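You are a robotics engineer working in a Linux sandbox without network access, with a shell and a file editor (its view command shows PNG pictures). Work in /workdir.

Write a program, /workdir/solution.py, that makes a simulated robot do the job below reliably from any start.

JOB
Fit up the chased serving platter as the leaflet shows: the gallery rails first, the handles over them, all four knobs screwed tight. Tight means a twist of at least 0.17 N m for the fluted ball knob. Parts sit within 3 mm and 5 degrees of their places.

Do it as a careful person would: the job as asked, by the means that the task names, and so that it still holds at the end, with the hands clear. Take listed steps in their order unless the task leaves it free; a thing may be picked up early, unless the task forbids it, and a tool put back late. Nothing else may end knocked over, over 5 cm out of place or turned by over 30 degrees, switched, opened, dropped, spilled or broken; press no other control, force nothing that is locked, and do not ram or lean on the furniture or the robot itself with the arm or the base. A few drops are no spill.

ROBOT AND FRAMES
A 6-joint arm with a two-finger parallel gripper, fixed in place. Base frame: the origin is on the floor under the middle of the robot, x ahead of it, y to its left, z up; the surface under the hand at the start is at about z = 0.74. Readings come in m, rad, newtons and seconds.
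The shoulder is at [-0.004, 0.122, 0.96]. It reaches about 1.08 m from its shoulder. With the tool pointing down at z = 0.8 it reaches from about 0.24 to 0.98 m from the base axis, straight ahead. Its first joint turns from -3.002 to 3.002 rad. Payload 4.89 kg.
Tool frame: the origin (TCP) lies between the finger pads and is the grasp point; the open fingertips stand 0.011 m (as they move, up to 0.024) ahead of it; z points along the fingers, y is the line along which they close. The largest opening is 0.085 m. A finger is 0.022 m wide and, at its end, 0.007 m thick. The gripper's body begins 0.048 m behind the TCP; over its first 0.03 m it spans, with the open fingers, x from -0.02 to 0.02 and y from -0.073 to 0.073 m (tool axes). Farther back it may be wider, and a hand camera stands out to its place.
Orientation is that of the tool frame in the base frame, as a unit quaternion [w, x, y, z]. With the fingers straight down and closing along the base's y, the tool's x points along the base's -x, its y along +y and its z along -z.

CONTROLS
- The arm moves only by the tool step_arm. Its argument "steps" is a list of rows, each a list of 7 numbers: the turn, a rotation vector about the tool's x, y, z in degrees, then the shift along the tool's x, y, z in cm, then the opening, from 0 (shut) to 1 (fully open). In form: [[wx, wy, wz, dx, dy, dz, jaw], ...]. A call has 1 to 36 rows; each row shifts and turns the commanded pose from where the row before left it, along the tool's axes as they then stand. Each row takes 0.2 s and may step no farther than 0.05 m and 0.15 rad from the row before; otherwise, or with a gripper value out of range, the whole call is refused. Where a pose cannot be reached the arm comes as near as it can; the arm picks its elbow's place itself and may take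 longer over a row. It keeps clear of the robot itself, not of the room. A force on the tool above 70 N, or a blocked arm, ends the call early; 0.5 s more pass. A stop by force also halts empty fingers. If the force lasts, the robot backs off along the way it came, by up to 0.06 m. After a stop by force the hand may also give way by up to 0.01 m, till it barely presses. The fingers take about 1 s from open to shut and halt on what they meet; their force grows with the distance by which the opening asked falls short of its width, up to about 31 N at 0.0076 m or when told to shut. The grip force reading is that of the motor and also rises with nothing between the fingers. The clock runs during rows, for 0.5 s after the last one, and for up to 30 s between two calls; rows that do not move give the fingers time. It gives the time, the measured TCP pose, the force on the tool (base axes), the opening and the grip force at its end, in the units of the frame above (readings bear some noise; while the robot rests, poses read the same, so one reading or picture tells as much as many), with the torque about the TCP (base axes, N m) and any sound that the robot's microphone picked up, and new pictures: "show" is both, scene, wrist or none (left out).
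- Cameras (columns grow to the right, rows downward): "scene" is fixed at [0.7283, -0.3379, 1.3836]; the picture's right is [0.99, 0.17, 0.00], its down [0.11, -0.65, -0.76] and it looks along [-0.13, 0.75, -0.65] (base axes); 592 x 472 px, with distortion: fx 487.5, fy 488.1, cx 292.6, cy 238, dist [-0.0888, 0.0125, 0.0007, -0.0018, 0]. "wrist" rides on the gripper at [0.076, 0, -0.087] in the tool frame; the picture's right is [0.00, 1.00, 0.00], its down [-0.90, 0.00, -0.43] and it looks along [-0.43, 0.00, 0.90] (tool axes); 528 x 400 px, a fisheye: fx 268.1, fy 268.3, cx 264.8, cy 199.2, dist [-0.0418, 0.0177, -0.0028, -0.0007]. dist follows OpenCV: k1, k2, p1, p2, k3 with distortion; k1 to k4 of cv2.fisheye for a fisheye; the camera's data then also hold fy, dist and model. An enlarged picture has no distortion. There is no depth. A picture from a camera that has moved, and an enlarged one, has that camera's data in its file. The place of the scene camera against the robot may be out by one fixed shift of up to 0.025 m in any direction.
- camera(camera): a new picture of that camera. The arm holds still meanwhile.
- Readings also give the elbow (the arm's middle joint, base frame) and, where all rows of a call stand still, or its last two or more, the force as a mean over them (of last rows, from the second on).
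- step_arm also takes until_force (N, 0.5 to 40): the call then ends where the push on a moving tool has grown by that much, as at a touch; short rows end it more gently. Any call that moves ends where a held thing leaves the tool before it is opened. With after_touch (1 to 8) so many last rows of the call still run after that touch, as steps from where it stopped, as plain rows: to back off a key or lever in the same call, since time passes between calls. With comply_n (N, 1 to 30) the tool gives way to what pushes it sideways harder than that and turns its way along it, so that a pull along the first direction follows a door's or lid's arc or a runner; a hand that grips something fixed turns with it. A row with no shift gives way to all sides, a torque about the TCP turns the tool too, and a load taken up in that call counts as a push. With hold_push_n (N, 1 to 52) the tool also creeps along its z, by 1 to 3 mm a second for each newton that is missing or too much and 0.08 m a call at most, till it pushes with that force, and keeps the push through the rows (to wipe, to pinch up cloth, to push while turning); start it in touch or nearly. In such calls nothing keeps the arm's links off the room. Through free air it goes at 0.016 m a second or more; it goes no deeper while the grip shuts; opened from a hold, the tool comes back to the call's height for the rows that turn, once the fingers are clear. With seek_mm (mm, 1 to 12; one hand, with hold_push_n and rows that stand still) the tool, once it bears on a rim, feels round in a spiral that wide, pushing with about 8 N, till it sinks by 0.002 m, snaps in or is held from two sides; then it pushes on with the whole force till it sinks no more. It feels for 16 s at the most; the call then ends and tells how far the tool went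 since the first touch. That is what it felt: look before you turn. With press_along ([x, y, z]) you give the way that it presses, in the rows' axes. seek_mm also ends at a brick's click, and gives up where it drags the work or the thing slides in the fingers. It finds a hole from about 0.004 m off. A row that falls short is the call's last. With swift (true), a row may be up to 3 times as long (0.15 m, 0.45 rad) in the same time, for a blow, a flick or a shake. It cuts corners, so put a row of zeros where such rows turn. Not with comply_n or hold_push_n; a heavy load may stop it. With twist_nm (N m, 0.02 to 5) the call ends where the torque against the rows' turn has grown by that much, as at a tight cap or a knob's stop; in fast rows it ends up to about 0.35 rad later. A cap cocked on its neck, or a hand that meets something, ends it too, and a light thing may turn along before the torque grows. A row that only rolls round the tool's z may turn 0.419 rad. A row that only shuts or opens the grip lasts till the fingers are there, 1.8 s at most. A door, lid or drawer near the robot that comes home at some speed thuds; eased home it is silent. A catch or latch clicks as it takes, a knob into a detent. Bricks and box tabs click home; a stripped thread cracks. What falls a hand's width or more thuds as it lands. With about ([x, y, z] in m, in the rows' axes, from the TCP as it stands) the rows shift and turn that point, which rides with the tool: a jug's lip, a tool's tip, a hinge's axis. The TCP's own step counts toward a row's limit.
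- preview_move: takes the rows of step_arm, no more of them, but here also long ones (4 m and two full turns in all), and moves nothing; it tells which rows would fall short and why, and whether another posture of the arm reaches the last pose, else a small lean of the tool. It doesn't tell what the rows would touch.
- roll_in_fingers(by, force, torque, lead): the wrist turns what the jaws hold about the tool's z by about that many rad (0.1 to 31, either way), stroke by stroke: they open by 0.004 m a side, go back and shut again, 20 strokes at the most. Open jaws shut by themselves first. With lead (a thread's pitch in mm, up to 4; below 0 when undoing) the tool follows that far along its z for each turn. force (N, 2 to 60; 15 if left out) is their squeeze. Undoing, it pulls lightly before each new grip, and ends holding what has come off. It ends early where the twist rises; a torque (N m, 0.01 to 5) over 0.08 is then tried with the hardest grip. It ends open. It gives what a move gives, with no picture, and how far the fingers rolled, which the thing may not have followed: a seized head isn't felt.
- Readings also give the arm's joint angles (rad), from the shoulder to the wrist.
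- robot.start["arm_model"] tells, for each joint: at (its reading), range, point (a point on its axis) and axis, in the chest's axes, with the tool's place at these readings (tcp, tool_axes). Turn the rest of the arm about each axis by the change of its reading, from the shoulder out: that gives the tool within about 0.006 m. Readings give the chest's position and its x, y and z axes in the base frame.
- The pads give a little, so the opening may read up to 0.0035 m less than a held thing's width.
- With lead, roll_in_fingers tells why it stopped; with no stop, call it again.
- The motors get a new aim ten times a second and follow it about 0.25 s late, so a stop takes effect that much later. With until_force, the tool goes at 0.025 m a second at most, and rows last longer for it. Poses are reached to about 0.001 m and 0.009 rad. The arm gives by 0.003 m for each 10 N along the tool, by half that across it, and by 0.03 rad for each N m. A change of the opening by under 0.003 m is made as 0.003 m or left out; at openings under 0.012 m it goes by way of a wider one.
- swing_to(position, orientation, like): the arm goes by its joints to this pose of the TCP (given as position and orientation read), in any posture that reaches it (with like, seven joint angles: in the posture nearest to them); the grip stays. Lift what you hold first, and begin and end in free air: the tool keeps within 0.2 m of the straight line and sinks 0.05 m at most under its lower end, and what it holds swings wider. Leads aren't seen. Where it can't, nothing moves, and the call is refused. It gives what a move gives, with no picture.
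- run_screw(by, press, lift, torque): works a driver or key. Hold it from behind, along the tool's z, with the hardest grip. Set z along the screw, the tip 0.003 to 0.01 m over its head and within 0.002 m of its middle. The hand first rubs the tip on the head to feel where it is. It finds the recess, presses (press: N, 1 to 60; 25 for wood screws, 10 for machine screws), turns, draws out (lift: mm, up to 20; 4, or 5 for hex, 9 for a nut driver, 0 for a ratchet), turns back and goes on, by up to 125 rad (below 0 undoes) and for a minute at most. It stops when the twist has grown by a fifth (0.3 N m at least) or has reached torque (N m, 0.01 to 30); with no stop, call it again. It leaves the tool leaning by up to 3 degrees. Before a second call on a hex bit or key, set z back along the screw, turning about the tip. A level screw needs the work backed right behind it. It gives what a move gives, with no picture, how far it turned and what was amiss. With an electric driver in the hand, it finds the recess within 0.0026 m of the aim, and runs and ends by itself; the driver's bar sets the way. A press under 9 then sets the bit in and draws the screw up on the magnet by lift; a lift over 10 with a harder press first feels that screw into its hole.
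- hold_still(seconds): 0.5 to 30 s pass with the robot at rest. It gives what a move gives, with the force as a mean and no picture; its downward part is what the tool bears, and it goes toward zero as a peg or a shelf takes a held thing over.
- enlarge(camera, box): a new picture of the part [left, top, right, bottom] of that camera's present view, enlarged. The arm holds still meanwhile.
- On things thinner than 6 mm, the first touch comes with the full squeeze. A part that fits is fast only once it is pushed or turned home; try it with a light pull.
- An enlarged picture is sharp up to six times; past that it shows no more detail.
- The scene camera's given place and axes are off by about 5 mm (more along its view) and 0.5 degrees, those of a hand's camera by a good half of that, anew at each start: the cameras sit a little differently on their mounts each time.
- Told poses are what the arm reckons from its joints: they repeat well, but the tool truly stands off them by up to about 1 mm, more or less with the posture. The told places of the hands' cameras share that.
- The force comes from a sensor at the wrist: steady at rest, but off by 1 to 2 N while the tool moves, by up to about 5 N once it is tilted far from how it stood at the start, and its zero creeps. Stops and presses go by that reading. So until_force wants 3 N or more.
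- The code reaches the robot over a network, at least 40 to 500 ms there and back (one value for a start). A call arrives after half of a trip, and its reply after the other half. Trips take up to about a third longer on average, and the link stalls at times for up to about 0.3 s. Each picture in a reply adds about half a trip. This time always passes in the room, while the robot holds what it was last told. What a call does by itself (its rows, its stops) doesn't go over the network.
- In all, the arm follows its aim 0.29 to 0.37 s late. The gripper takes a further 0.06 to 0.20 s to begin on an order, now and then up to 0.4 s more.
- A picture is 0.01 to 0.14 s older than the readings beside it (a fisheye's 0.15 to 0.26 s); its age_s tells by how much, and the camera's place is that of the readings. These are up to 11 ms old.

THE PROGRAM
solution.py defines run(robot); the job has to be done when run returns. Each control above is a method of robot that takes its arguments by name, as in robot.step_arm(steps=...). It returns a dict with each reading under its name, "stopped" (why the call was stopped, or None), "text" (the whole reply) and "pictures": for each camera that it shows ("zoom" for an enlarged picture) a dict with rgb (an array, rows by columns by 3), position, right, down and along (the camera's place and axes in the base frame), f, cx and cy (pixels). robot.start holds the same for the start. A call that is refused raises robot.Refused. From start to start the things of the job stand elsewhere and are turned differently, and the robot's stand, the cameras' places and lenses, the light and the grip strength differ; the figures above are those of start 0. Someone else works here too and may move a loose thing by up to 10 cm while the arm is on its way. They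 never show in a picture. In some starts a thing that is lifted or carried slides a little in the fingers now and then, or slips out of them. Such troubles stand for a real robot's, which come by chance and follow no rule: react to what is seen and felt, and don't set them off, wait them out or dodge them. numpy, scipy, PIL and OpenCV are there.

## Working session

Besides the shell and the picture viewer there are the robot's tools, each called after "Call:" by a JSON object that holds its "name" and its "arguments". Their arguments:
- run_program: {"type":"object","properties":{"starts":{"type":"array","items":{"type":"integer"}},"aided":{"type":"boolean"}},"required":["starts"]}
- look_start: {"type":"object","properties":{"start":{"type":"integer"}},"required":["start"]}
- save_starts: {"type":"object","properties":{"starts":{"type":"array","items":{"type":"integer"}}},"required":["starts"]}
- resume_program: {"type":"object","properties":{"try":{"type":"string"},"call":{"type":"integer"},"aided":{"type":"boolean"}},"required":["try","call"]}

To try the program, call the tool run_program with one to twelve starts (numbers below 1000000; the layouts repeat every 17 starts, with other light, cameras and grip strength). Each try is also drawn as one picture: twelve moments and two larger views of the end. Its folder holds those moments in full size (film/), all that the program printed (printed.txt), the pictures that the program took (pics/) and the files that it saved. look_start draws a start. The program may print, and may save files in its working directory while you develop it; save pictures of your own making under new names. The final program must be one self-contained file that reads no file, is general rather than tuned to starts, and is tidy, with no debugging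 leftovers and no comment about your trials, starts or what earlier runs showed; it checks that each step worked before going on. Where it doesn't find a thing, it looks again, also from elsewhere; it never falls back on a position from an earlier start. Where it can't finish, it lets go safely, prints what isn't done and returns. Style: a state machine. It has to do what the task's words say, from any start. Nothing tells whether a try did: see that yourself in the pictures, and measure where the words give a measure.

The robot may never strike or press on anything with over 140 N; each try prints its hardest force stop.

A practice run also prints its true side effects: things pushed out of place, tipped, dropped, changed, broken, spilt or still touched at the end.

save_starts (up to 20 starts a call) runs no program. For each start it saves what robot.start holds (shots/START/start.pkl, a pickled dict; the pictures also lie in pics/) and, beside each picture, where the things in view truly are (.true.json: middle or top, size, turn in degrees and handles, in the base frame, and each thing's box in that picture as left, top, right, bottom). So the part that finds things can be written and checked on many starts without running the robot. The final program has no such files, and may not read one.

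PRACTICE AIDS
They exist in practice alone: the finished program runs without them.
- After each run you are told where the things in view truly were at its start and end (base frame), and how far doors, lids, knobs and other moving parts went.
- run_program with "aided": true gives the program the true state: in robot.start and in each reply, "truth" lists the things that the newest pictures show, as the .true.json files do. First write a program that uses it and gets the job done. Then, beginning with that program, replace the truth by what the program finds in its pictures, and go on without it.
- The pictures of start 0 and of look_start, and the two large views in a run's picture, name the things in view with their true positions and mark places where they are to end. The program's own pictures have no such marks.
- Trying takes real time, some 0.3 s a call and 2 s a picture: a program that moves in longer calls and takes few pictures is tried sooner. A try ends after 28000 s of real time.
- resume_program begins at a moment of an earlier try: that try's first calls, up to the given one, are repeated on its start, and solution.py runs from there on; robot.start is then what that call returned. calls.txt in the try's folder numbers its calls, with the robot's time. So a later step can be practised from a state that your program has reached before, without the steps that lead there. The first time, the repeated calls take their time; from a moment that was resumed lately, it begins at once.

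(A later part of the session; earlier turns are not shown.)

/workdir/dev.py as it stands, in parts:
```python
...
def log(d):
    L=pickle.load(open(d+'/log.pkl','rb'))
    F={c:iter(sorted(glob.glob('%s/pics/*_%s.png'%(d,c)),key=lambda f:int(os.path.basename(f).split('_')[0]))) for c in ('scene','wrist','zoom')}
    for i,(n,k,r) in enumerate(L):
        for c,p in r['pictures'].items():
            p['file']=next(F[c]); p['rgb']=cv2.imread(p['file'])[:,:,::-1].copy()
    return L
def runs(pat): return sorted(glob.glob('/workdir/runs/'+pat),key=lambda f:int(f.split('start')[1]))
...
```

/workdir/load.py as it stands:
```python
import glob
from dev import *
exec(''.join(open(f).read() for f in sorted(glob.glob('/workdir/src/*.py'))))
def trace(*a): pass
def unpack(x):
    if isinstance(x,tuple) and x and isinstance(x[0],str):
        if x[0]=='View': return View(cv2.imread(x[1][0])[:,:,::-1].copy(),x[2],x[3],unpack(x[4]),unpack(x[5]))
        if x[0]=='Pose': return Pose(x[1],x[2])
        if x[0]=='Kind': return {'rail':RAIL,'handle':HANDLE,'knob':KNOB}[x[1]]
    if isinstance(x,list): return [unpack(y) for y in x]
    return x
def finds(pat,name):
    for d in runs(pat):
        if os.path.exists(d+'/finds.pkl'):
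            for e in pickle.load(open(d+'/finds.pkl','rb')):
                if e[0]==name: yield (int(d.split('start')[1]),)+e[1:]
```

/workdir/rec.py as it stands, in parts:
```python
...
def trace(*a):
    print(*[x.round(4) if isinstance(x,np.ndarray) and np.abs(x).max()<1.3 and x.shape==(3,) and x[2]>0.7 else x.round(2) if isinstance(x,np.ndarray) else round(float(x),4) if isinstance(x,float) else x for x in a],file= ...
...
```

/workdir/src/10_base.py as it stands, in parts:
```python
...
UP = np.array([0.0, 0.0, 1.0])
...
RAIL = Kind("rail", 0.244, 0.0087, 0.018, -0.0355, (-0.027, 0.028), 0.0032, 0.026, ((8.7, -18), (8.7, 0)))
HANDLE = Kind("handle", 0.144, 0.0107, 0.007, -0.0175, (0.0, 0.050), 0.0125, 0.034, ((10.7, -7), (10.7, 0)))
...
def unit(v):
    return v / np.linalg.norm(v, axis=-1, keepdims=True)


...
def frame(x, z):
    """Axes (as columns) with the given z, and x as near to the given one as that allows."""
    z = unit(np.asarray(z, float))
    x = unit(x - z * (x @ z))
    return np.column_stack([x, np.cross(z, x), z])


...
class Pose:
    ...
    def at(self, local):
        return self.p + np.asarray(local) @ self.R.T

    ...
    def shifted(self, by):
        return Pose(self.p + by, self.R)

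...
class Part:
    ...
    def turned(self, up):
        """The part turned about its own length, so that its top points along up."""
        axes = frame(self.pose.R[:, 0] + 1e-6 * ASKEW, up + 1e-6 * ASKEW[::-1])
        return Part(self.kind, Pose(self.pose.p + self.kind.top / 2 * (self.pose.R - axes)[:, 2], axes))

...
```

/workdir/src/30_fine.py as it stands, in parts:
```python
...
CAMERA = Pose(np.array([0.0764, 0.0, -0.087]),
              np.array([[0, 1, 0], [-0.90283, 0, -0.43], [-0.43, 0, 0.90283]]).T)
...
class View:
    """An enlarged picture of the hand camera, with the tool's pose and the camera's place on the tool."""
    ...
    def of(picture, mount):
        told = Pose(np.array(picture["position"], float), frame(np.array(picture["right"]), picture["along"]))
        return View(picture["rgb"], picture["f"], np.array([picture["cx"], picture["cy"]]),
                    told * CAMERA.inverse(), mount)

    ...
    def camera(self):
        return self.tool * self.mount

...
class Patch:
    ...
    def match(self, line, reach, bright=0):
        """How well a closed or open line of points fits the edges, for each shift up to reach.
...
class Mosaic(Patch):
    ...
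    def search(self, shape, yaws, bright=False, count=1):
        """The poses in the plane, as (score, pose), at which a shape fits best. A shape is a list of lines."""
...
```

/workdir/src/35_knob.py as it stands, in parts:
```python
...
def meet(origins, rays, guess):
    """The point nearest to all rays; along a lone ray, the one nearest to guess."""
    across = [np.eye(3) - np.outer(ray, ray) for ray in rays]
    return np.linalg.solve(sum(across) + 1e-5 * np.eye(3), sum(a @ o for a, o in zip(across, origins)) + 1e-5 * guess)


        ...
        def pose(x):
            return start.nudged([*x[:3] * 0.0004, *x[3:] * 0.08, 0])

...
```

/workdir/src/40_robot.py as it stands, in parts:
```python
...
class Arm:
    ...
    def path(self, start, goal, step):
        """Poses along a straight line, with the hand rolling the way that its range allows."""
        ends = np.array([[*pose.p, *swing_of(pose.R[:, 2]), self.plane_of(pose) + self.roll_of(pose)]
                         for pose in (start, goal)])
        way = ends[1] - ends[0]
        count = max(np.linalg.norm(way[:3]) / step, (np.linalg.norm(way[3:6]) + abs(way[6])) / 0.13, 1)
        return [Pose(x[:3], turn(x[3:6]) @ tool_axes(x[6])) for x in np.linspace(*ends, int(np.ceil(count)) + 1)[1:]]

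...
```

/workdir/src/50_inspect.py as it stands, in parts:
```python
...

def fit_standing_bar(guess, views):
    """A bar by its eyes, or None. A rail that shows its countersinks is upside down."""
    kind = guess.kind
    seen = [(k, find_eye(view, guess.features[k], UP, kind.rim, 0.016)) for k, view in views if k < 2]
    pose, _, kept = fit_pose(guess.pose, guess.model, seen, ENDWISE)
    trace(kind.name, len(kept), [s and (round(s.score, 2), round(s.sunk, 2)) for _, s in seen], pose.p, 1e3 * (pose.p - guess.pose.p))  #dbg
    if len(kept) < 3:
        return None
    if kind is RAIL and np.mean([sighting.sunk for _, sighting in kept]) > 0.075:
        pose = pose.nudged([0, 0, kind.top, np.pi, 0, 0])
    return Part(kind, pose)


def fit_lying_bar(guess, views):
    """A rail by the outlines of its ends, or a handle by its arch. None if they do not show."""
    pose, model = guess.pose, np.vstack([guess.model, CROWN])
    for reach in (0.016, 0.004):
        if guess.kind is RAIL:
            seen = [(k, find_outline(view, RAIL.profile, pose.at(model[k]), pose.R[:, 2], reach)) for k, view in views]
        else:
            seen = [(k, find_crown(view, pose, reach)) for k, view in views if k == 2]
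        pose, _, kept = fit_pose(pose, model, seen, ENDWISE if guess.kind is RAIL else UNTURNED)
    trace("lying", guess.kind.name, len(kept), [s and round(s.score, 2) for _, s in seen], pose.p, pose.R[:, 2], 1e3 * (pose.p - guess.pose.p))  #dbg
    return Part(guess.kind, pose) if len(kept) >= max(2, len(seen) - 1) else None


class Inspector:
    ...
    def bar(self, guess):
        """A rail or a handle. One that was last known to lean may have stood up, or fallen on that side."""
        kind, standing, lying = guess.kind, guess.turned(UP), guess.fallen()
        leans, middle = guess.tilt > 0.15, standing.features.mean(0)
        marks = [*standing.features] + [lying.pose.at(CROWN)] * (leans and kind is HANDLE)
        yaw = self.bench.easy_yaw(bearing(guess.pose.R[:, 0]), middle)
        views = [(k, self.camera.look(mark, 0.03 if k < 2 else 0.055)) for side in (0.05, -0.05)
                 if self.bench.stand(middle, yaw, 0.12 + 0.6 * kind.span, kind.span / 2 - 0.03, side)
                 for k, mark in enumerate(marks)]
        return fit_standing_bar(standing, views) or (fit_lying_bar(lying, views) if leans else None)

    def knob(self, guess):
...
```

```bash
cd /workdir && cat > sm.sh <<'E'
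#!/bin/bash
# short view of a trace: one line per event
grep -v -E "^(==|\[|glimpse|platter|  |entry|check|roll [0-9]|first|on seat)" runs/$1/trace.txt | sed -E 's/\[\([^]]*\)\]//; s/\[None[^]]*\]//; s/ +/ /g; s/the commanded pose.*one//' | cut -c1-${2:-120}
E
chmod +x sm.sh; for s in 112 129; do echo "--- $s"; ./sm.sh 016_start$s | head -24; done
```

```text
--- 112
rail 4 [0.3839 0.2858 0.7391] [ 0.79 -0.65 -2.85]
grip 0.0032 18.3 [-0.3, -0.5, 0.9] [-26.24 0.24 10.15] False 0
rest [-26.21 164.18 23.19] [-0.6 0.56 -0.57] 0.4311
down True [ 0.01 -0.74 -0.29] [2.1, -0.1, 0.6]
rail 0 [0.4114 0.5089 0.7531] [0. 0. 0.]
lying rail 4 [0.68, 0.48, 0.71, 0.58] [0.4263 0.4936 0.7593] [-0.75 0.66 -0. ] [ 8.32 -9.22 -2.75]
pinch 0.0178 [-1.0, -0.3, 0.4] [ 0.27 -0.87 -1.1 ]
rolled True 0.0178 [1.4, 0.4, 0.7] [-0.19 0.19 1.54]
down True [-0.59 0.49 0.44] [1.9, 0.1, 0.7]
rail 0 [0.4289 0.4921 0.7559] [0. 0. 0.]
lying rail 4 [0.67, 0.5, 0.72, 0.54] [0.4244 0.4952 0.7588] [-0.77 0.64 -0. ] [-11.37 9.06 -6.08]
pinch 0.0178 [0.8, -0.5, 0.0] [0.22 1.18 0.62]
rolled True 0.0178 [0.9, -0.1, 1.5] [0.8 0.08 1.65]
down True [0.7 0.08 1.65] [2.0, 0.0, 1.3]
rail 0 [0.4265 0.4929 0.7556] [0. 0. 0.]
lying rail 4 [0.69, 0.51, 0.72, 0.54] [0.4217 0.496 0.7594] [-0.79 0.61 -0. ] [-11.93 8.59 -5.14]
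pinch 0.0178 [0.2, -0.1, 0.1] [1.07 0.36 1.42]
rolled True 0.0178 [2.4, 0.1, 0.9] [ 0.13 -0.16 1.46]
down False [-0.07 -0.16 -0.54] [1.9, 0.5, 1.7]
rail 4 [0.4255 0.4918 0.7504] [ 4.08 -2.8 -4.37]
grip 0.0032 18.2 [-0.6, -0.2, 0.5] [-26.4 0.02 28.6 ] True 0
dropped rail [0.4825 0.4466 0.8738]
rail 4 [0.5243 0.443 0.7501] [-0.72 -2.54 8.07]
grip 0.0032 18.6 [0.8, 0.4, -0.1] [-26.68 -0.59 27.79] True 0
--- 129
rail 4 [0.3841 0.2853 0.7391] [ 2.93 -0.27 -2.87]
grip 0.0033 33.9 [-0.4, -0.1, 0.7] [-26.82 0.24 9.05] False 0
rest [-26.82 165.06 22.48] [-0.6 0.56 -0.57] 0.4198
down True [ 0.76 -0.44 -0.38] [0.4, -0.9, 1.2]
rail 0 [0.4108 0.5125 0.753 ] [0. 0. 0.]
lying rail 2 [0.36, 0.41, None, 0.33] [0.4194 0.4984 0.7963] [-0.72 0.69 0. ] [ 2.14 -7.93 34.23]
rail 4 [0.7039 0.2635 0.7506] [0.99 0.46 8.6 ]
grip 0.0033 33.7 [0.2, -0.2, 0.4] [-27.02 0.18 27.51] True 0
dropped rail [0.6881 0.3128 0.8721]
rail 0 [0.4213 0.5002 0.751 ] [0. 0. 0.]
lying rail 4 [0.69, 0.46, 0.7, 0.57] [0.428 0.4948 0.7598] [-0.76 0.65 0. ] [-0.17 0.46 -0.24]
pinch 0.0182 [-0.7, -0.2, 0.6] [-0.0183 0.469 0.7038]
rolled True 0.0182 [-0.5, -0.3, 0.2] [0.4 0.37 2.15]
down False [0.4 0.37 0.05] [-0.6, -0.5, 0.3]
rail 4 [0.4317 0.4918 0.7507] [ 1.92 -1.9 -4.2 ]
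grip 0.0033 34.0 [-0.5, -0.8, 0.3] [-26.17 -0.67 28.58] True 0
RIGHTED rail
rest [-26.21 329.9 28.54] [-0. 0. -1.] -0.1733
down True [0.33 1.02 0.66] [0.1, -0.5, -1.6]
handle 4 [0.3566 0.5625 0.7504] [ 0.15 2.13 -2.64]
grip 0.0125 37.5 [-0.1, -0.5, 0.0] [-0.24 -0.62 49.94] True 0
dropped handle [0.3796 0.5315 0.8952]
handle 4 [0.3804 0.5311 0.7509] [ 1.27 0.45 -2.1 ]
grip 0.0125 37.3 [-0.4, 0.1, 0.7] [ 0.6 0.33 49.8 ] True 0
```

```bash
cd /workdir && for s in 146 116 103; do echo "--- $s"; ./sm.sh 016_start$s | head -42; done
```

```text
--- 146
rail 4 [0.3833 0.285 0.739 ] [-3.75 2.53 -3. ]
grip 0.0032 21.8 [-0.2, 0.0, 0.1] [-27.63 -0.32 10.26] False 0
rest [-27.65 164.38 23.88] [-0.59 0.56 -0.57] 0.4335
down True [-0.41 0.44 -1.08] [-2.0, -0.1, 2.6]
rail 0 [0.4189 0.5082 0.7527] [0. 0. 0.]
lying rail 3 [0.32, None, 0.34, 0.5] [0.4446 0.505 0.7477] [-0.76 0.65 0. ] [ 19.14 2.99 -13.91]
touched on the way down [ 0.44 0.27 -8.64] [-0.7, 0.0, 0.4]
grip 0.018 25.8 [-0.1, -0.2, 0.0] [-0.58 -9.45 28.13] False 0
rest [ -2.41 180.4 36.45] [ 0.04 0.05 -1. ] 0.0754
down False [ 1.26 0.7 -2.95] [-0.4, -0.3, -0.4]
rail 0 [0.4206 0.5083 0.7464] [0. 0. 0.]
lying rail 3 [0.414 0.4913 0.7479] [-0.72 0.7 0. ] [-13.17 -10.79 -7.56]
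TROUBLE the fingers missed the rail's eye [0.3198 0.4067 0.8046]
rail 0 [0.4105 0.4952 0.751 ] [0. 0. 0.]
lying rail 4 [0.67, 0.52, 0.73, 0.55] [0.4154 0.4894 0.7602] [-0.73 0.68 -0. ] [-1.67 0.32 0.24]
pinch 0.018 [-0.5, 0.2, 0.2] [-0.29 0.24 0.5 ]
rolled True 0.018 [-2.7, -0.2, 2.3] [-0.29 -0.17 2.34]
down False [-0.69 0.23 0.24] [-2.8, 0.2, 2.5]
rail 4 [0.419 0.4861 0.7513] [ 2.2 -1.86 -4.12]
grip 0.0032 22.0 [-0.6, -0.9, 0.4] [-27.08 -0.84 27.91] True 0
dropped rail [0.5136 0.4316 0.8726]
rail 1 [0.557 0.4268 0.7509] [ 1.37 -1.67 -0.13]
lying rail 2 [0.37, None, 0.28, None] [0.5616 0.4229 0.7608] [-0.78 0.63 -0. ] [-1.0057 -0.0383 0.7641]
rail 4 [0.7028 0.2639 0.751 ] [-3.05 0.5 8.96]
grip 0.0032 21.6 [-0.1, 0.0, -0.1] [-26.73 -1.11 27.93] True 0
RIGHTED rail
rest [-26.64 179.83 28.02] [-0.01 0. -1. ] 0.0801
down True [-0.4835 0.6246 0.8837] [0.0, 0.2, 0.0]
handle 4 [0.7346 0.2069 0.7515] [ 0.06 0.84 -1.48]
grip 0.0124 26.0 [-0.2, -0.1, -0.1] [ 0.32 0.3 49.78] True 0
dropped handle [0.7081 0.2214 0.8944]
handle 4 [0.7082 0.2209 0.7514] [ 0.95 0.03 -1.63]
grip 0.0124 25.7 [-0.3, 0.4, 0.3] [-0.21 -0.79 50.03] True 0
RIGHTED handle
rest [ -0.14 -299.94 50.03] [-0. 0. -1.] -0.0322
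down True [-0.2593 0.5803 1.2731] [-0.6, 0.3, -0.6]
knob 0.56 [0.6686 0.1012 0.7625] [ 0.048 -0.0512 0.9975] [-0.93 -0.61 2.47]
grip 0.0244 25.9 [-0.3, -0.4, 1.2] [ 0.31 0.3 23.93] True 0
TROUBLE stopped in row 5: the held thing left the tool;  [0.6683 0.1652 0.8682]
knob 0.57 [0.5134 0.5086 0.7622] [0.0908 0.0115 0.9958] [-0.7 0.64 2.22]
grip 0.0244 26.3 [0.2, -0.2, 0.6] [ 0.55 0.11 24.48] True 0
TROUBLE stopped in row 6: the held thing left the tool;  [0.5553 0.5139 0.8693]
--- 116
rail 4 [0.5001 0.6563 0.7504] [-2.6 -2.75 8.39]
grip 0.0032 17.4 [-0.5, -0.4, 0.6] [-26.97 -0.11 28.66] True 0
dropped rail [0.5195 0.5574 0.8737]
rail 0 [0.5718 0.5595 0.751 ] [0. 0. 0.]
lying rail 3 [0.69, 0.39, 0.72, 0.42] [0.5706 0.5434 0.7708] [-0.72 0.69 -0. ] [-7.57 -9.68 10.76]
grip 0.018 20.5 [0.1, 0.5, 1.0] [ 0.02 -8.53 18.47] False 0
rest [ -0.3 -269.61 26.84] [ 0.01 0.01 -1. ] -2.6157
TROUBLE stopped in row 28: the held thing left the tool;  [0.7527 0.2854 0.8694]
rail 0 [0.7347 0.3003 0.751 ] [0. 0. 0.]
lying rail 4 [0.69, 0.48, 0.68, 0.48] [0.7406 0.2946 0.7592] [-0.71 0.7 -0. ] [-0.5 0.71 -0.83]
grip 0.018 21.0 [1.1, -0.2, 1.1] [ 0.02 -9.25 18.72] False 0
TROUBLE the rail does not come up [0.7342 0.3013 0.8274]
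rail 0 [0.7351 0.3006 0.751 ] [0. 0. 0.]
lying rail 4 [0.68, 0.5, 0.66, 0.45] [0.7406 0.2953 0.7615] [-0.72 0.69 0. ] [-0.83 1. 1.46]
grip 0.018 20.7 [-0.1, 0.4, 1.3] [ 0.54 -8.29 18.65] False 0
TROUBLE there is no free place on the felt [0.7347 0.3013 0.7997]
TROUBLE there is no free place on the felt [0.7348 0.3014 0.7997]
TROUBLE there is no free place on the felt [0.7348 0.3014 0.7997]
TROUBLE there is no free place on the felt [0.7348 0.3014 0.7997]
TROUBLE there is no free place on the felt [0.7348 0.3014 0.7997]
TROUBLE there is no free place on the felt [0.7348 0.3014 0.7997]
TROUBLE there is no free place on the felt [0.7348 0.3014 0.7997]
TROUBLE there is no free place on the felt [0.7348 0.3014 0.7997]
TROUBLE there is no free place on the felt [0.7348 0.3014 0.7997]
TROUBLE there is no free place on the felt [0.7348 0.3014 0.7997]
TROUBLE there is no free place on the felt [0.7348 0.3014 0.7997]
TROUBLE there is no free place on the felt [0.7348 0.3014 0.7997]
TROUBLE there is no free place on the felt [0.7348 0.3014 0.7997]
--- 103
rail 4 [0.4501 0.4804 0.7502] [-3.57 -0.4 8.22]
grip 0.0031 36.7 [0.0, 0.3, 0.1] [-27. 0.26 27.92] True 0
TROUBLE stopped in row 7: the held thing left the tool;  [0.4884 0.4288 0.8733]
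rail 4 [0.4594 0.4725 0.7503] [-2.78 -0.03 8.32]
grip 0.0031 36.6 [0.1, -0.2, 0.5] [-27.34 0.21 28.88] True 0
dropped rail [0.4738 0.4336 0.8747]
rail 4 [0.4917 0.4488 0.7494] [-0.55 -0.95 7.41]
grip 0.0031 36.4 [0.5, -1.6, 3.7] [-27.35 -0.55 9.38] False 12
rest [-27.46 284.34 21.77] [-0.56 0.59 -0.57] 0.2698
down True [ 0.76 -0.31 31.03] [1.1, -2.0, -2.9]
rail 1 [0.3723 0.5621 0.7848] [-1.89 3.43 0.33]
lying rail 3 [0.26, 0.25, 0.29, 0.27] [0.367 0.5574 0.7875] [-0.67 0.74 -0. ] [-13.23 5.33 -6. ]
TROUBLE the fingers missed the rail's eye [0.2745 0.4849 0.8546]
rail 4 [0.3612 0.5687 0.7494] [-0.77 0.47 7.39]
grip 0.0031 36.9 [0.4, 0.3, 0.2] [-26.45 -0.16 10.11] False 0
rest [-29.57 321.81 23.14] [-0.39 0.72 -0.57] -0.0363
down True [ 0.73 0.09 -0.24] [1.9, -2.2, -1.4]
rail 0 [0.3578 0.5764 0.7528] [0. 0. 0.]
lying rail 4 [0.68, 0.51, 0.68, 0.54] [0.3676 0.5578 0.7592] [-0.49 0.87 -0. ] [ 5.57 -10.67 -2.65]
pinch 0.018 [0.5, -0.2, 0.2] [ 0.76 -0.08 -0.86]
rolled True 0.018 [1.6, -1.2, -1.5] [0.71 0.29 1.38]
down True [0.8068 0.2894 1.0803] [1.9, -1.1, -0.9]
rail 0 [0.3694 0.555 0.7554] [0. 0. 0.]
lying rail 4 [0.65, 0.51, 0.68, 0.55] [0.3667 0.5596 0.7599] [-0.52 0.86 -0. ] [-7.14 12.4 -4.52]
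pinch 0.018 [0.2, 0.6, 0.2] [-0.64 0.78 0.54]
rolled True 0.018 [1.5, -0.8, -1.3] [-0.34 0.26 1.99]
down False [-0.44 0.36 -0.21] [1.3, -0.9, -1.7]
rail 4 [0.3697 0.5543 0.7503] [ 1.74 -3.3 -3.82]
grip 0.0031 36.7 [-0.1, 0.6, 0.1] [-26.79 -0.06 27.76] True 0
RIGHTED rail
rest [ -25.86 -293. 27.76] [ 0. -0. -1.] 0.5337
down True [ 0.3 -0.14 1.84] [-0.4, 0.6, 0.8]
handle 4 [0.4083 0.5264 0.7506] [ 0.53 0.63 -2.43]
grip 0.0122 41.1 [0.0, 0.3, 0.1] [ 0.4 0.79 49.13] True 0
dropped handle [0.5585 0.503 0.893 ]
handle 4 [0.5528 0.5109 0.7548] [-0.57 0.02 1.8 ]
grip 0.0122 40.5 [-0.4, 0.3, 0.2] [-0.57 0.55 49.75] True 2
RIGHTED handle
rest [ 49.6 210.14 49.75] [-0. -0. -1.] 0.0577
down True [-0.1 -0.41 0.35] [0.0, 0.1, 0.0]
knob 0.68 [0.5937 0.1558 0.7617] [0.0311 0.0058 0.9995] [-0.1 0.15 1.67]
grip 0.0245 40.6 [-0.3, 0.6, 0.5] [ 0.13 -0.44 24.13] True 0
```

```bash
cd /workdir && for s in 105 107 109 111 117; do echo "--- $s"; ./sm.sh 016_start$s 100 | grep -v -E "^(rest|down|grip .* True 0$|rolled|pinch)" | head -30; done; python3 - <<'E'
import pickle,numpy as np
L=pickle.load(open('/workdir/runs/016_start116/log.pkl','rb'))
for i,(n,k,r) in enumerate(L):
    if k.get('until_force',0)>=10: print(i,k['until_force'],len(k['steps']),r['stopped'],r['ft_force'],r['position'])
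E
```

```text
--- 105
rail 4 [0.5252 0.4923 0.7508] [2.3 1.29 8.78]
dropped rail [0.5738 0.3777 0.8738]
rail 4 [0.5848 0.3451 0.7645] [-9.85 -2.17 22.54]
RIGHTED rail
handle 4 [0.5993 0.2118 0.7505] [ 0.45 0. -2.52]
TROUBLE stopped in row 6: the held thing left the tool;  [0.6492 0.2315 0.8955]
handle 0 [0.6015 0.1989 0.7565] [0. 0. 0.]
lying handle 2 [0.47, 0.51] [0.6039 0.203 0.7526] [-0.35 -0.93 -0.11] [ 1.2 0.81 -7.83]
grip 0.0127 39.0 [-0.5, -1.1, 0.5] [-0.33 42.33 24.1 ] False 10
handle 0 [0.4983 0.4501 0.754 ] [0. 0. 0.]
lying handle 0 [0.4959 0.4527 0.7579] [ 0.68 -0.73 -0.11] [0. 0. 0.]
handle 4 [0.4806 0.5397 0.7505] [-0.66 1.21 -2.48]
dropped handle [0.675 0.3554 0.8948]
handle 4 [0.6746 0.3556 0.7646] [-0.66 0.47 11.62]
RIGHTED handle
knob 0.67 [0.8575 0.0524 0.7621] [ 0.076 -0. 0.9971] [-0.78 1.21 2.05]
TROUBLE stopped in row 6: the held thing left the tool;  [0.838 0.0736 0.8703]
knob 0.64 [ 0.8166 -0.0079 0.7621] [ 0.0456 -0.0146 0.9989] [ 0.08 -0.46 2.12]
dropped knob [0.7835 0.0414 0.8692]
knob 0.61 [0.419 0.6258 0.7618] [0.0151 0.0371 0.9992] [-1.18 0.8 1.81]
RIGHTED knob
--- 107
rail 4 [0.4126 0.4486 0.7504] [-1.41 -1.93 8.4 ]
dropped rail [0.4178 0.4026 0.8725]
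rail 2 [(0.93, 0.02), None, (0.91, 0.02), None] [0.4506 0.3882 0.7511] [-3.66 0.19 9.12]
rail 2 [(0.93, 0.02), None, (0.91, 0.02), None] [0.4449 0.395 0.7512] [-2.29 1.33 9.25]
rail 2 [(0.9, 0.02), None, (0.91, 0.02), None] [0.4498 0.3894 0.7506] [ 1.97 -4.06 8.56]
rail 2 [(0.91, 0.02), None, (0.91, 0.02), None] [0.444 0.3962 0.7505] [ 3.23 -2.95 8.49]
rail 4 [0.6914 0.1756 0.75 ] [-0.04 -2.01 7.96]
RIGHTED rail
handle 4 [0.3665 0.4939 0.7504] [ 1.69 0.93 -2.58]
dropped handle [0.4724 0.4376 0.8939]
handle 0 [0.4562 0.4474 0.7565] [0. 0. 0.]
lying handle 2 [0.54, 0.55] [0.4596 0.4455 0.7624] [-0.76 0.64 -0.11] [0.74 0.43 1.98]
grip 0.0128 29.1 [0.2, 0.5, 1.2] [ 1.44 -43.57 23.61] False 10
handle 0 [0.375 0.5573 0.7537] [0. 0. 0.]
lying handle 0 [0.3781 0.5556 0.7576] [-0.86 0.49 -0.11] [0. 0. 0.]
handle 4 [0.688 0.0526 0.7501] [-0.19 2.05 -2.89]
RIGHTED handle
knob 0.63 [0.2332 0.4549 0.7619] [ 0.1083 -0.0056 0.9941] [-0.88 0.2 1.87]
dropped knob [0.3557 0.3547 0.8695]
knob 0.59 [0.3605 0.3379 0.7617] [ 0.0823 -0.0313 0.9961] [-0.55 -0.66 1.71]
touched on the way down [ 0.07 -1.05 -17.69] [-0.3, -0.3, 1.8]
knob 0.16 [0.3641 0.3324 0.7365] [ 0.11 -0.84 0.53] [ 3.61 -5.58 -25.23]
knob 0.64 [0.894 0.139 0.7614] [0.0084 0.0149 0.9999] [-0.3 -0.07 1.38]
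RIGHTED knob
--- 109
rail 4 [0.7253 0.2768 0.7506] [ 6.55 -4.8 8.61]
dropped rail [0.5865 0.3842 0.871 ]
rail 2 [0.6275 0.3889 0.7509] [-0.64 3.96 8.92]
rail 2 [(0.9, 0.02), None, (0.92, 0.0), None] [0.6264 0.3896 0.7513] [ 2.16 -5.67 9.33]
rail 4 [0.4307 0.5323 0.7503] [-2.83 -1.12 8.34]
RIGHTED rail
handle 3 [0.9159 0.2287 0.7545] [-1.93 -0.06 1.49]
grip 0.0125 39.6 [0.7, -0.7, 0.0] [ 0.97 0.48 49.39] True 3
dropped handle [0.6923 0.2975 0.8922]
handle 0 [0.6977 0.2805 0.7565] [0. 0. 0.]
lying handle 2 [0.55, 0.57] [0.6979 0.284 0.7622] [ 0.16 -0.98 -0.11] [0.75 0.03 1.86]
grip 0.0128 40.4 [0.0, -0.1, 0.6] [-0.49 42.96 23.42] False 10
handle 0 [0.752 0.194 0.7556] [0. 0. 0.]
lying handle 0 [0.7508 0.1972 0.7594] [ 0.34 -0.93 -0.11] [0. 0. 0.]
handle 4 [0.3815 0.5748 0.7505] [ 1.31 3.3 -2.5 ]
RIGHTED handle
knob 0.5 [0.2515 0.5248 0.762 ] [0.0717 0.0564 0.9958] [-1.22 -1.03 1.98]
dropped knob [0.2888 0.5321 0.8692]
knob 0.33 [0.3371 0.5033 0.7618] [ 0.04 0.57 -0.82] [-0.72 0.27 1.83]
knob 0.5 [0.4151 0.6779 0.7611] [0.0735 0.0844 0.9937] [-0.14 1.96 1.11]
RIGHTED knob
--- 111
rail 4 [0.4069 0.5828 0.7524] [ 0.79 -0.74 10.42]
dropped rail [0.4129 0.548 0.8736]
rail 2 [0.4418 0.5375 0.7426] [-0.17 0.19 0.56]
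rail 4 [0.7295 0.3391 0.7507] [-0.14 -1.55 8.75]
RIGHTED rail
handle 4 [0.7759 0.1856 0.7503] [ 1.65 -0.64 -2.71]
dropped handle [0.7477 0.259 0.8946]
handle 0 [0.7526 0.2702 0.7565] [0. 0. 0.]
lying handle 1 [0.7578 0.2708 0.7641] [ 0.49 0.86 -0.11] [6.91 3.69 3.67]
handle 4 [0.4092 0.6764 0.7512] [-0.44 0.95 -1.75]
RIGHTED handle
knob 0.48 [0.7649 0.3196 0.7621] [0.0735 0.1109 0.9911] [0.31 0.46 2.07]
touched on the way down [ 0.16 0.33 -10.53] [-0.7, 0.1, 1.0]
knob 0.59 [0.7652 0.3213 0.7626] [ 0.0247 -0.0516 0.9984] [0.22 1.63 0.49]
touched on the way down [ 0.04 0.47 -9.64] [-1.9, -0.6, 0.8]
knob 0.65 [0.7652 0.3213 0.7623] [0.0613 0.0351 0.9975] [ 0.08 -0. -0.26]
touched on the way down [ -0.3 -0.65 -10.2 ] [-1.0, 0.1, 0.7]
knob 0.64 [0.7653 0.3211 0.7624] [0.1015 0.0189 0.9947] [ 0.02 -0.15 0.07]
touched on the way down [ 0.5 1.06 -10.12] [-1.2, -0.2, 1.1]
knob 0.66 [0.765 0.3213 0.7624] [0.0524 0.0813 0.9953] [-0.21 0.2 0.04]
touched on the way down [-0.21 0.98 -9.88] [-1.2, 0.1, 0.6]
knob 0.64 [0.7651 0.3214 0.762 ] [0.0887 0.0441 0.9951] [ 0.04 0.1 -0.39]
touched on the way down [ -0.48 0.18 -10.37] [-1.1, -0.5, 1.0]
knob 0.65 [0.7652 0.3212 0.7622] [ 0.079 -0.0216 0.9966] [ 0.11 -0.23 0.17]
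touched on the way down [ 0.46 -0.57 -10.01] [-0.9, -0.2, 1.1]
knob 0.61 [0.7651 0.3213 0.762 ] [ 0.0787 -0.006 0.9969] [-0.08 0.09 -0.2 ]
touched on the way down [ -0.75 0.15 -10.7 ] [-0.8, -0.2, -0.2]
knob 0.67 [0.7652 0.3213 0.7624] [ 0.0722 -0.0208 0.9972] [ 0.14 -0. 0.37]
touched on the way down [-0.81 -0.28 -9.93] [-1.2, -0.1, 1.3]
knob 0.64 [0.765 0.3213 0.7627] [0.0882 0.0583 0.9944] [-0.23 -0. 0.37]
--- 117
rail 4 [0.4809 0.3938 0.7499] [ 1.76 -1.27 7.88]
dropped rail [0.5651 0.2876 0.8728]
rail 0 [0.5824 0.2404 0.751 ] [0. 0. 0.]
lying rail 3 [0.39, 0.66, 0.28, 0.59] [0.5832 0.2518 0.7689] [-0.12 -0.99 0. ] [-0.45 2.47 8.92]
rail 0 [0.5836 0.2546 0.7656] [0. 0. 0.]
lying rail 0 [0.5859 0.2633 0.7746] [-0.26 -0.97 0. ] [0. 0. 0.]
rail 4 [0.7248 0.0946 0.7503] [-0.28 -0.98 8.33]
RIGHTED rail
handle 4 [0.362 0.4688 0.75 ] [-0.78 1.43 -3.02]
dropped handle [0.5514 0.3708 0.8944]
handle 4 [0.5506 0.3706 0.7642] [ 0.59 1.61 11.19]
RIGHTED handle
knob 0.58 [0.6201 0.0497 0.7621] [0.2579 0.078 0.963 ] [-0.72 -0.08 2.13]
dropped knob [0.5517 0.2163 0.8678]
knob 0.55 [0.4707 0.5516 0.7611] [ 0.0379 -0.002 0.9993] [0.3924 1.2325 1.1295]
RIGHTED knob
61 10.6 6 None [-0.2, 0.2, -2.4] [0.4809, 0.637, 0.799]
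108 11.0 6 None [-0.4, 0.2, -1.8] [0.5642, 0.5492, 0.8089]
143 11.1 6 stopped in row 6: the held thing left the tool; the commanded pose is now the measured one [-0.8, 0.4, -0.1] [0.7345, 0.3014, 0.7976]
193 11.3 6 None [-0.5, -0.3, -1.6] [0.7347, 0.3013, 0.7997]
```

```bash
cd /workdir && for s in 107 109 111 117; do grep -n -B1 -m1 -E "^rail [02] " runs/016_start$s/trace.txt | head -1; done; for s in 105 107 109 111; do grep -B2 -E "^lying handle [01]" runs/016_start$s/trace.txt | grep ==; done; cat show.py
```

```text
17-== LOCATE 160.3 96
17-== LOCATE 146.9 96
17-== LOCATE 156.3 96
17-== LOCATE 138.0 96
== LOCATE 365.8 177
== LOCATE 380.1 207
== LOCATE 333.8 191
== LOCATE 284.8 161
from load import *
import sys
def show(d,calls,out='tmp/a.png',cols=4,scale=0.6):
    L=log('runs/'+d)
    idx=[i for i in calls if i<len(L) and 'zoom' in L[i][2]['pictures']]
    return [L[i][2]['pictures']['zoom']['file'] for i in idx],[d[-2:]+':'+str(i) for i in idx]
if __name__=='__main__':
    F=[];Lb=[]
    for a in sys.argv[3:]:
        d,r=a.split(':'); lo,hi=(r.split('-')+[r])[:2]
        f,l=show(d,range(int(lo),int(hi)+1)); F+=f; Lb+=l
    mont(F,'tmp/a.png',int(sys.argv[1]),float(sys.argv[2]),Lb)
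```

```bash
cd /workdir && python3 show.py 8 0.33 016_start107:96-103 016_start109:96-103 016_start111:96-103 016_start117:96-103 && cp tmp/a.png tmp/b.png && python3 show.py 6 0.4 016_start105:177-186 016_start107:207-216 016_start109:191-200 016_start111:161-170
```

```text
(no output)
```

View /workdir/tmp/b.png

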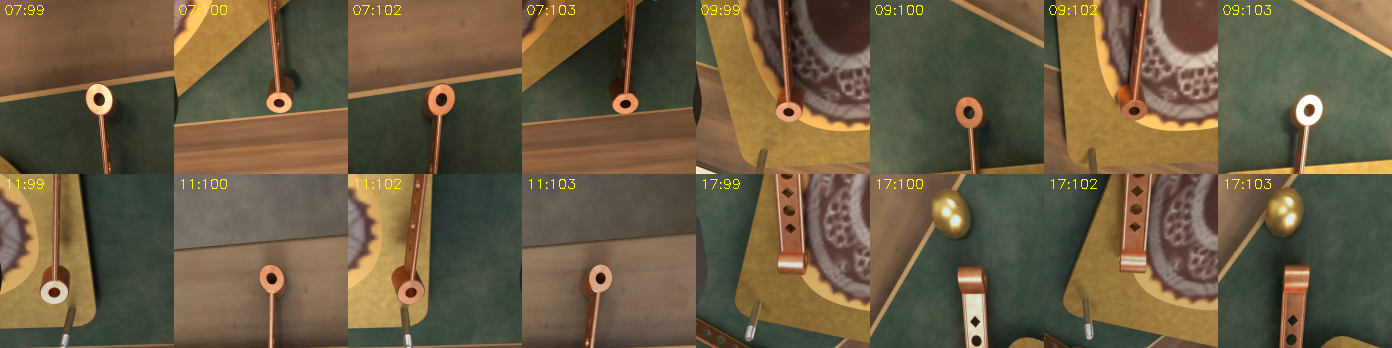

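View /workdir/tmp/a.png

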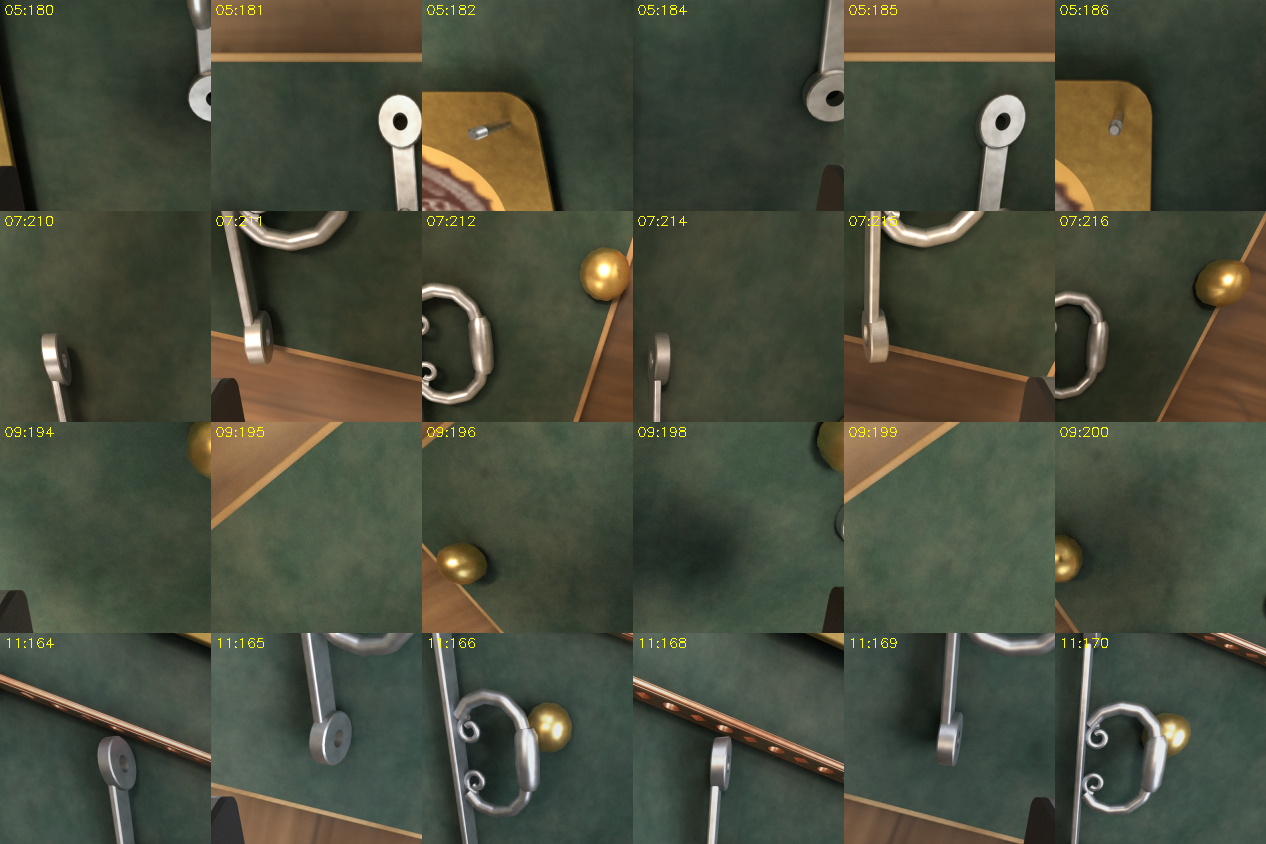

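```bash
cd /workdir && python3 - <<'E'
def sub(f,a,b):
    s=open(f).read(); assert s.count(a)==1,(f,a,s.count(a)); open(f,'w').write(s.replace(a,b))
P='src/60_plan.py'; J='src/70_job.py'; R='src/40_robot.py'; I='src/50_inspect.py'
sub(I,'def fit_standing_bar(guess, views):','def fit_standing_bar(guess, views, reach):')
sub(I,'UP, kind.rim, 0.016)) for k, view in views if k < 2]','UP, kind.rim, reach)) for k, view in views if k < 2]')
sub(I,'for reach in (0.016, 0.004):\n        if guess.kind','for reach in (0.028, 0.004):\n        if guess.kind')
sub(I,'''        return fit_standing_bar(standing, views) or (fit_lying_bar(lying, views) if leans else None)
''','''        return (fit_standing_bar(standing, views, 0.016) or fit_standing_bar(standing, views, 0.03)
                or (fit_lying_bar(lying, views) if leans else None))
''')
E
cat > t25.py <<'E'
# replay the close look at bars from the traces of the drop tests
from load import *
import load, re, sys
out=[]
def tr(*a): out.append(a)
load.trace=tr
for d in runs('01[3456]_*'):
    if not os.path.exists(d+'/log.pkl'): continue
    T=open(d+'/trace.txt').read().split('\n')
    L=None
    for i,l in enumerate(T):
        if l.startswith('== LOCATE') and i+1<len(T) and re.match(r'(rail|handle) [012] ',T[i+1]):
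            print(d.split('/')[-1],l,T[i+1][:8],'|',T[i+2][:60] if T[i+2].startswith('lying') else '')
E
python3 t25.py | awk '{print $1,$5,$6,$7,$9,$11,$12,$13,$14,$15}' | awk '{c[$1]++; if (c[$1]<=4) print}' | head -70; grep -n "class\|def " t20.py; sed -n 1,40p t20.py
```

```text
014_start61 68 rail 0 | rail 4 [0.67, 0.45, 0.7,
014_start61 224 handle 0 lying 2 [0.55, 0.55] [0.7128 0.2087
014_start61 246 handle 0 lying 0 [None, None] [0.7309 0.1499
014_start62 153 handle 0 lying 2 [0.54, 0.56] [0.776 0.3206
014_start62 175 handle 0 lying 0 [None, None] [0.7866 0.2706
014_start65 96 rail 0 | rail 4 [0.69, 0.42, 0.69,
014_start65 130 rail 0 | rail 3 [0.68, 0.41, 0.69,
014_start65 178 rail 0 | rail 3 [0.67, 0.41, 0.69,
014_start65 212 rail 0 | rail 3 [0.67, 0.4, 0.68,
015_start78 68 rail 0 | rail 4 [0.66, 0.51, 0.68,
015_start78 88 rail 0 | rail 4 [0.68, 0.51, 0.7,
015_start78 108 rail 0 | rail 4 [0.67, 0.51, 0.7,
015_start78 128 rail 0 | rail 4 [0.68, 0.49, 0.7,
015_start95 68 rail 0 | rail 4 [0.68, 0.51, 0.71,
015_start95 88 rail 0 | rail 4 [0.67, 0.51, 0.72,
015_start95 108 rail 0 | rail 4 [0.67, 0.51, 0.72,
015_start95 128 rail 0 | rail 4 [0.68, 0.51, 0.73,
016_start103 154 rail 1 | rail 3 [0.26, 0.25, 0.29,
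016_start103 223 rail 0 | rail 4 [0.68, 0.51, 0.68,
016_start103 240 rail 0 | rail 4 [0.65, 0.51, 0.68,
016_start105 155 handle 0 lying 2 [0.47, 0.51] [0.6039 0.203
016_start105 177 handle 0 lying 0 [None, None] [0.4959 0.4527
016_start107 96 rail 2 |     
016_start107 104 rail 2 |     
016_start107 112 rail 2 |     
016_start107 120 rail 2 |     
016_start109 96 rail 2 |     
016_start109 104 rail 2 |     
016_start109 169 handle 0 lying 2 [0.55, 0.57] [0.6979 0.284
016_start109 191 handle 0 lying 0 [None, None] [0.7508 0.1972
016_start111 96 rail 2 |     
016_start111 161 handle 0 lying 1 [None, 0.47] [0.7578 0.2708
016_start112 68 rail 0 | rail 4 [0.68, 0.48, 0.71,
016_start112 85 rail 0 | rail 4 [0.67, 0.5, 0.72,
016_start112 102 rail 0 | rail 4 [0.69, 0.51, 0.72,
016_start116 96 rail 0 | rail 3 [0.69, 0.39, 0.72,
016_start116 131 rail 0 | rail 4 [0.69, 0.48, 0.68,
016_start116 181 rail 0 | rail 4 [0.68, 0.5, 0.66,
016_start117 96 rail 0 | rail 3 [0.39, 0.66, 0.28,
016_start117 113 rail 0 | rail 0 [None, None, None,
016_start129 68 rail 0 | rail 2 [0.36, 0.41, None,
016_start129 125 rail 0 | rail 4 [0.69, 0.46, 0.7,
016_start146 68 rail 0 | rail 3 [0.32, None, 0.34,
016_start146 89 rail 0 | rail 3 [None, 0.51, 0.34,
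016_start146 136 rail 0 | rail 4 [0.67, 0.52, 0.73,
016_start146 188 rail 1 | rail 2 [0.37, None, 0.28,
from load import *
import load,re,ast
load.trace=lambda *a: print('   ',*[np.round(x,4) if isinstance(x,np.ndarray) else x for x in a[:4]])
for d in runs('013_*'):
    L=log(d); T=open(d+'/trace.txt').read()
    a=int(re.search(r'survey (\d+)',T)[1]); b=int(re.search(r'survey2 (\d+)',T)[1])
    mount=CAMERA.shifted(np.array([float(x) for x in re.search(r'platter.*\[(.*)\]',T)[1].split()])/1e3)
    V=[View.of(p,mount) for n,k,r in L[a:b] for c,p in r['pictures'].items() if c=='zoom']
    board=refine_board(V,find_board(L[0][2]['pictures']['scene'])); F=spot_lying_bars(V,board.shifted(0.01*UP))
    print(d[-2:],[(p.kind.name[0],round(s,2)) for s,_,p in F])
    for m in re.finditer(r"^(\d+) (\{.*\})",T,re.M):
        t=ast.literal_eval(m[2]); c=int(m[1])
        if 'knob' in t['name']: continue
        g=[p for s,_,p in F if p.kind.name in t['name']][0]; kind=g.kind
        W=[View.of(r['pictures']['zoom'],mount) for n,k,r in L[c:c+8] if 'zoom' in r['pictures']]
        views=[]
        for S in (W[:3],W[3:]):
            for k,pt in enumerate([*g.features]+[g.pose.at(CROWN)]*(kind is HANDLE)):
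                views.append((k,min(S,key=lambda v:np.linalg.norm(v.project(pt)-np.array(v.rgb.shape[1::-1])/2))))
        s=fit_standing_bar(g.turned(UP),views); p=fit_lying_bar(g.fallen(),views)
        if p: print('   ',s,'err',1e3*(p.pose.at([0,0,0.009 if kind is RAIL else 0.025])-t['centre']),'tilt %.0f'%np.degrees(p.tilt),t['tilt'],'yaw %.1f'%np.degrees(wrap(bearing(p.pose.R[:,0])-np.radians(t['yaw']),np.pi/2)))
```

```bash
cd /workdir && cat > t25.py <<'E'
# replay the close look at bars from the traces of the drop tests
from load import *
import load, re, sys
out=[]
load.trace=lambda *a: out.append(a)
for d in runs(sys.argv[1]):
    if not os.path.exists(d+'/log.pkl'): continue
    T=open(d+'/trace.txt').read().split('\n'); L=None; n=0
    mount=CAMERA.shifted(np.array([float(x) for x in re.search(r'platter.*\[(.*)\]','\n'.join(T))[1].split()])/1e3)
    for i,l in enumerate(T):
        if l.startswith('== LOCATE') and i+2<len(T) and re.match(r'(rail|handle) [012] ',T[i+1]) and n<4:
            n+=1; L=L or log(d); kind=RAIL if T[i+1][0]=='r' else HANDLE
            a=int(l.split()[-1]); b=int([x for x in T[i+1:] if x.startswith('==')][0].split()[-1])
            E=[r for _,_,r in L[a:b] if 'zoom' in r['pictures']]
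            W=[View.of(r['pictures']['zoom'],mount) for r in E]; m=len(W)//2
            if len(W) not in (4,6): continue
            marks=[meet([W[k].camera.p,W[k+m].camera.p],[W[k].camera.R[:,2],W[k+m].camera.R[:,2]],np.array([.5,.3,.77])) for k in range(2)]
            mid=np.mean(marks,0); mid[2]=0.769 if kind is RAIL else 0.762
            g=Part(kind,Pose(mid-kind.top*UP,frame(marks[1]-marks[0],UP)))
            views=[(k%m,v) for k,v in enumerate(W)]
            out.clear(); p=fit_standing_bar(g,views,0.016) or fit_standing_bar(g,views,0.03)
            j=[x for x in T[i+1:i+4] if x.startswith('lying')]
            if not p and j:
                up=np.array([float(x) for x in re.findall(r'\[([^\]]*)\]',j[0])[2].split()])
                p=fit_lying_bar(g.turned(up),views)
            t=[t for r in E for t in r['truth'] if kind.name in t['name']]; t=min(t,key=lambda t:np.linalg.norm(t['centre']-mid)) if t else None
            print(d[-3:],a,kind.name,[(o[1],) if o[0]!='lying' else o[2:4] for o in out],'tilt',t and t['tilt'],
                  p and ('%.0f'%np.degrees(p.tilt),t and (1e3*(p.pose.at([0,0,0.009 if kind is RAIL else 0.025])-t['centre'])).round(1)))
E
python3 t25.py '016_*' 2>&1 | cut -c1-150
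```

```text
103 154 rail [(0,), (0,), (0, [None, None, None, None])] tilt 180 None
103 223 rail [(0,), (0,), (0, [None, None, None, None])] tilt 90 None
103 240 rail [(0,), (0,), (0, [None, None, None, None])] tilt 90 None
105 155 handle [(0,), (0,), (0, [None, None])] tilt 0 None
105 177 handle [(0,), (0,), (0, [None, None])] tilt 0 None
107 96 rail [(0,), (0,)] tilt 0 None
107 104 rail [(0,), (0,)] tilt 0 None
107 112 rail [(0,), (0,)] tilt 0 None
107 120 rail [(0,), (0,)] tilt 0 None
109 96 rail [(0,), (0,)] tilt 0 None
109 104 rail [(0,), (0,)] tilt 0 None
109 169 handle [(0,), (0,), (0, [None, None])] tilt 0 None
109 191 handle [(0,), (0,), (0, [None, None])] tilt 0 None
111 96 rail [(0,), (0,)] tilt 0 None
111 161 handle [(0,), (0,), (0, [None, None])] tilt 69 None
112 68 rail [(0,), (0,), (0, [None, None, None, None])] tilt 90 None
112 85 rail [(0,), (0,), (0, [None, None, None, None])] tilt 90 None
112 102 rail [(0,), (0,), (0, [None, None, None, None])] tilt 90 None
116 96 rail [(0,), (0,), (0, [None, None, None, None])] tilt 90 None
116 131 rail [(0,), (0,), (0, [None, None, None, None])] tilt 90 None
116 181 rail [(0,), (0,), (0, [None, None, None, None])] tilt 0 None
117 96 rail [(0,), (0,), (0, [None, None, None, None])] tilt 0 None
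117 113 rail [(0,), (0,), (0, [None, None, None, None])] tilt 90 None
129 68 rail [(0,), (0,), (0, [None, None, None, None])] tilt 90 None
129 125 rail [(0,), (0,), (0, [None, None, None, None])] tilt 90 None
146 68 rail [(0,), (0,), (0, [None, None, None, None])] tilt 0 None
146 89 rail [(0,), (0,), (0, [None, None, None, None])] tilt 90 None
146 136 rail [(0,), (0,), (0, [None, None, None, None])] tilt 90 None
146 188 rail [(0,), (0,), (0, [None, None, None, None])] tilt 40 None
```

```bash
cd /workdir && python3 - <<'E'
s=open('t25.py').read()
s=s.replace("[W[k].camera.R[:,2],W[k+m].camera.R[:,2]]","[ray(W[k]),ray(W[k+m])]").replace("out=[]\n","out=[]\ndef ray(v): return unit(v.camera.R@np.append((np.array(v.rgb.shape[1::-1])/2-v.centre)/v.f,1))\n",1)
s=s.replace("mid=np.mean(marks,0);","print(marks) if len(sys.argv)>2 else 0; mid=np.mean(marks,0);")
open('t25.py','w').write(s)
E
python3 t25.py '016_start109' 1 2>&1 | cut -c1-150; grep -m1 "^rail 2" runs/016_start109/trace.txt;  grep -m1 "^platter" runs/016_start109/trace.txt
```

```text
[array([0.6627, 0.4895, 0.7797]), array([0.5877, 0.2638, 0.7875])]
109 96 rail [(2,), (4,)] tilt 0 ('0', array([-0.8, -0.7,  0.7]))
[array([0.5773, 0.2769, 0.7877]), array([0.6644, 0.497 , 0.7808])]
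109 104 rail [(2,), (4,)] tilt 0 ('0', array([-0.6, -0.7,  0.3]))
[array([0.7641, 0.2906, 0.7732]), array([0.6226, 0.2674, 0.7846])]
109 169 handle [(0,), (0,), (2, [0.54, 0.57])] tilt 97 ('96', array([ 1.5, -1.3,  0.4]))
[array([0.8155, 0.2156, 0.7718]), array([0.68 , 0.169, 0.783])]
109 191 handle [(0,), (0,), (0, [None, None])] tilt 0 None
rail 2 [None, (0.89, 0.02), None, (0.91, 0.0)] [0.6275 0.3889 0.7509] [-0.64  3.96  8.92]
platter 20 20 [0.609  0.4505 0.7998] [-0.21  0.1 ] 76.656 [-1.36 -1.31  4.03]
```

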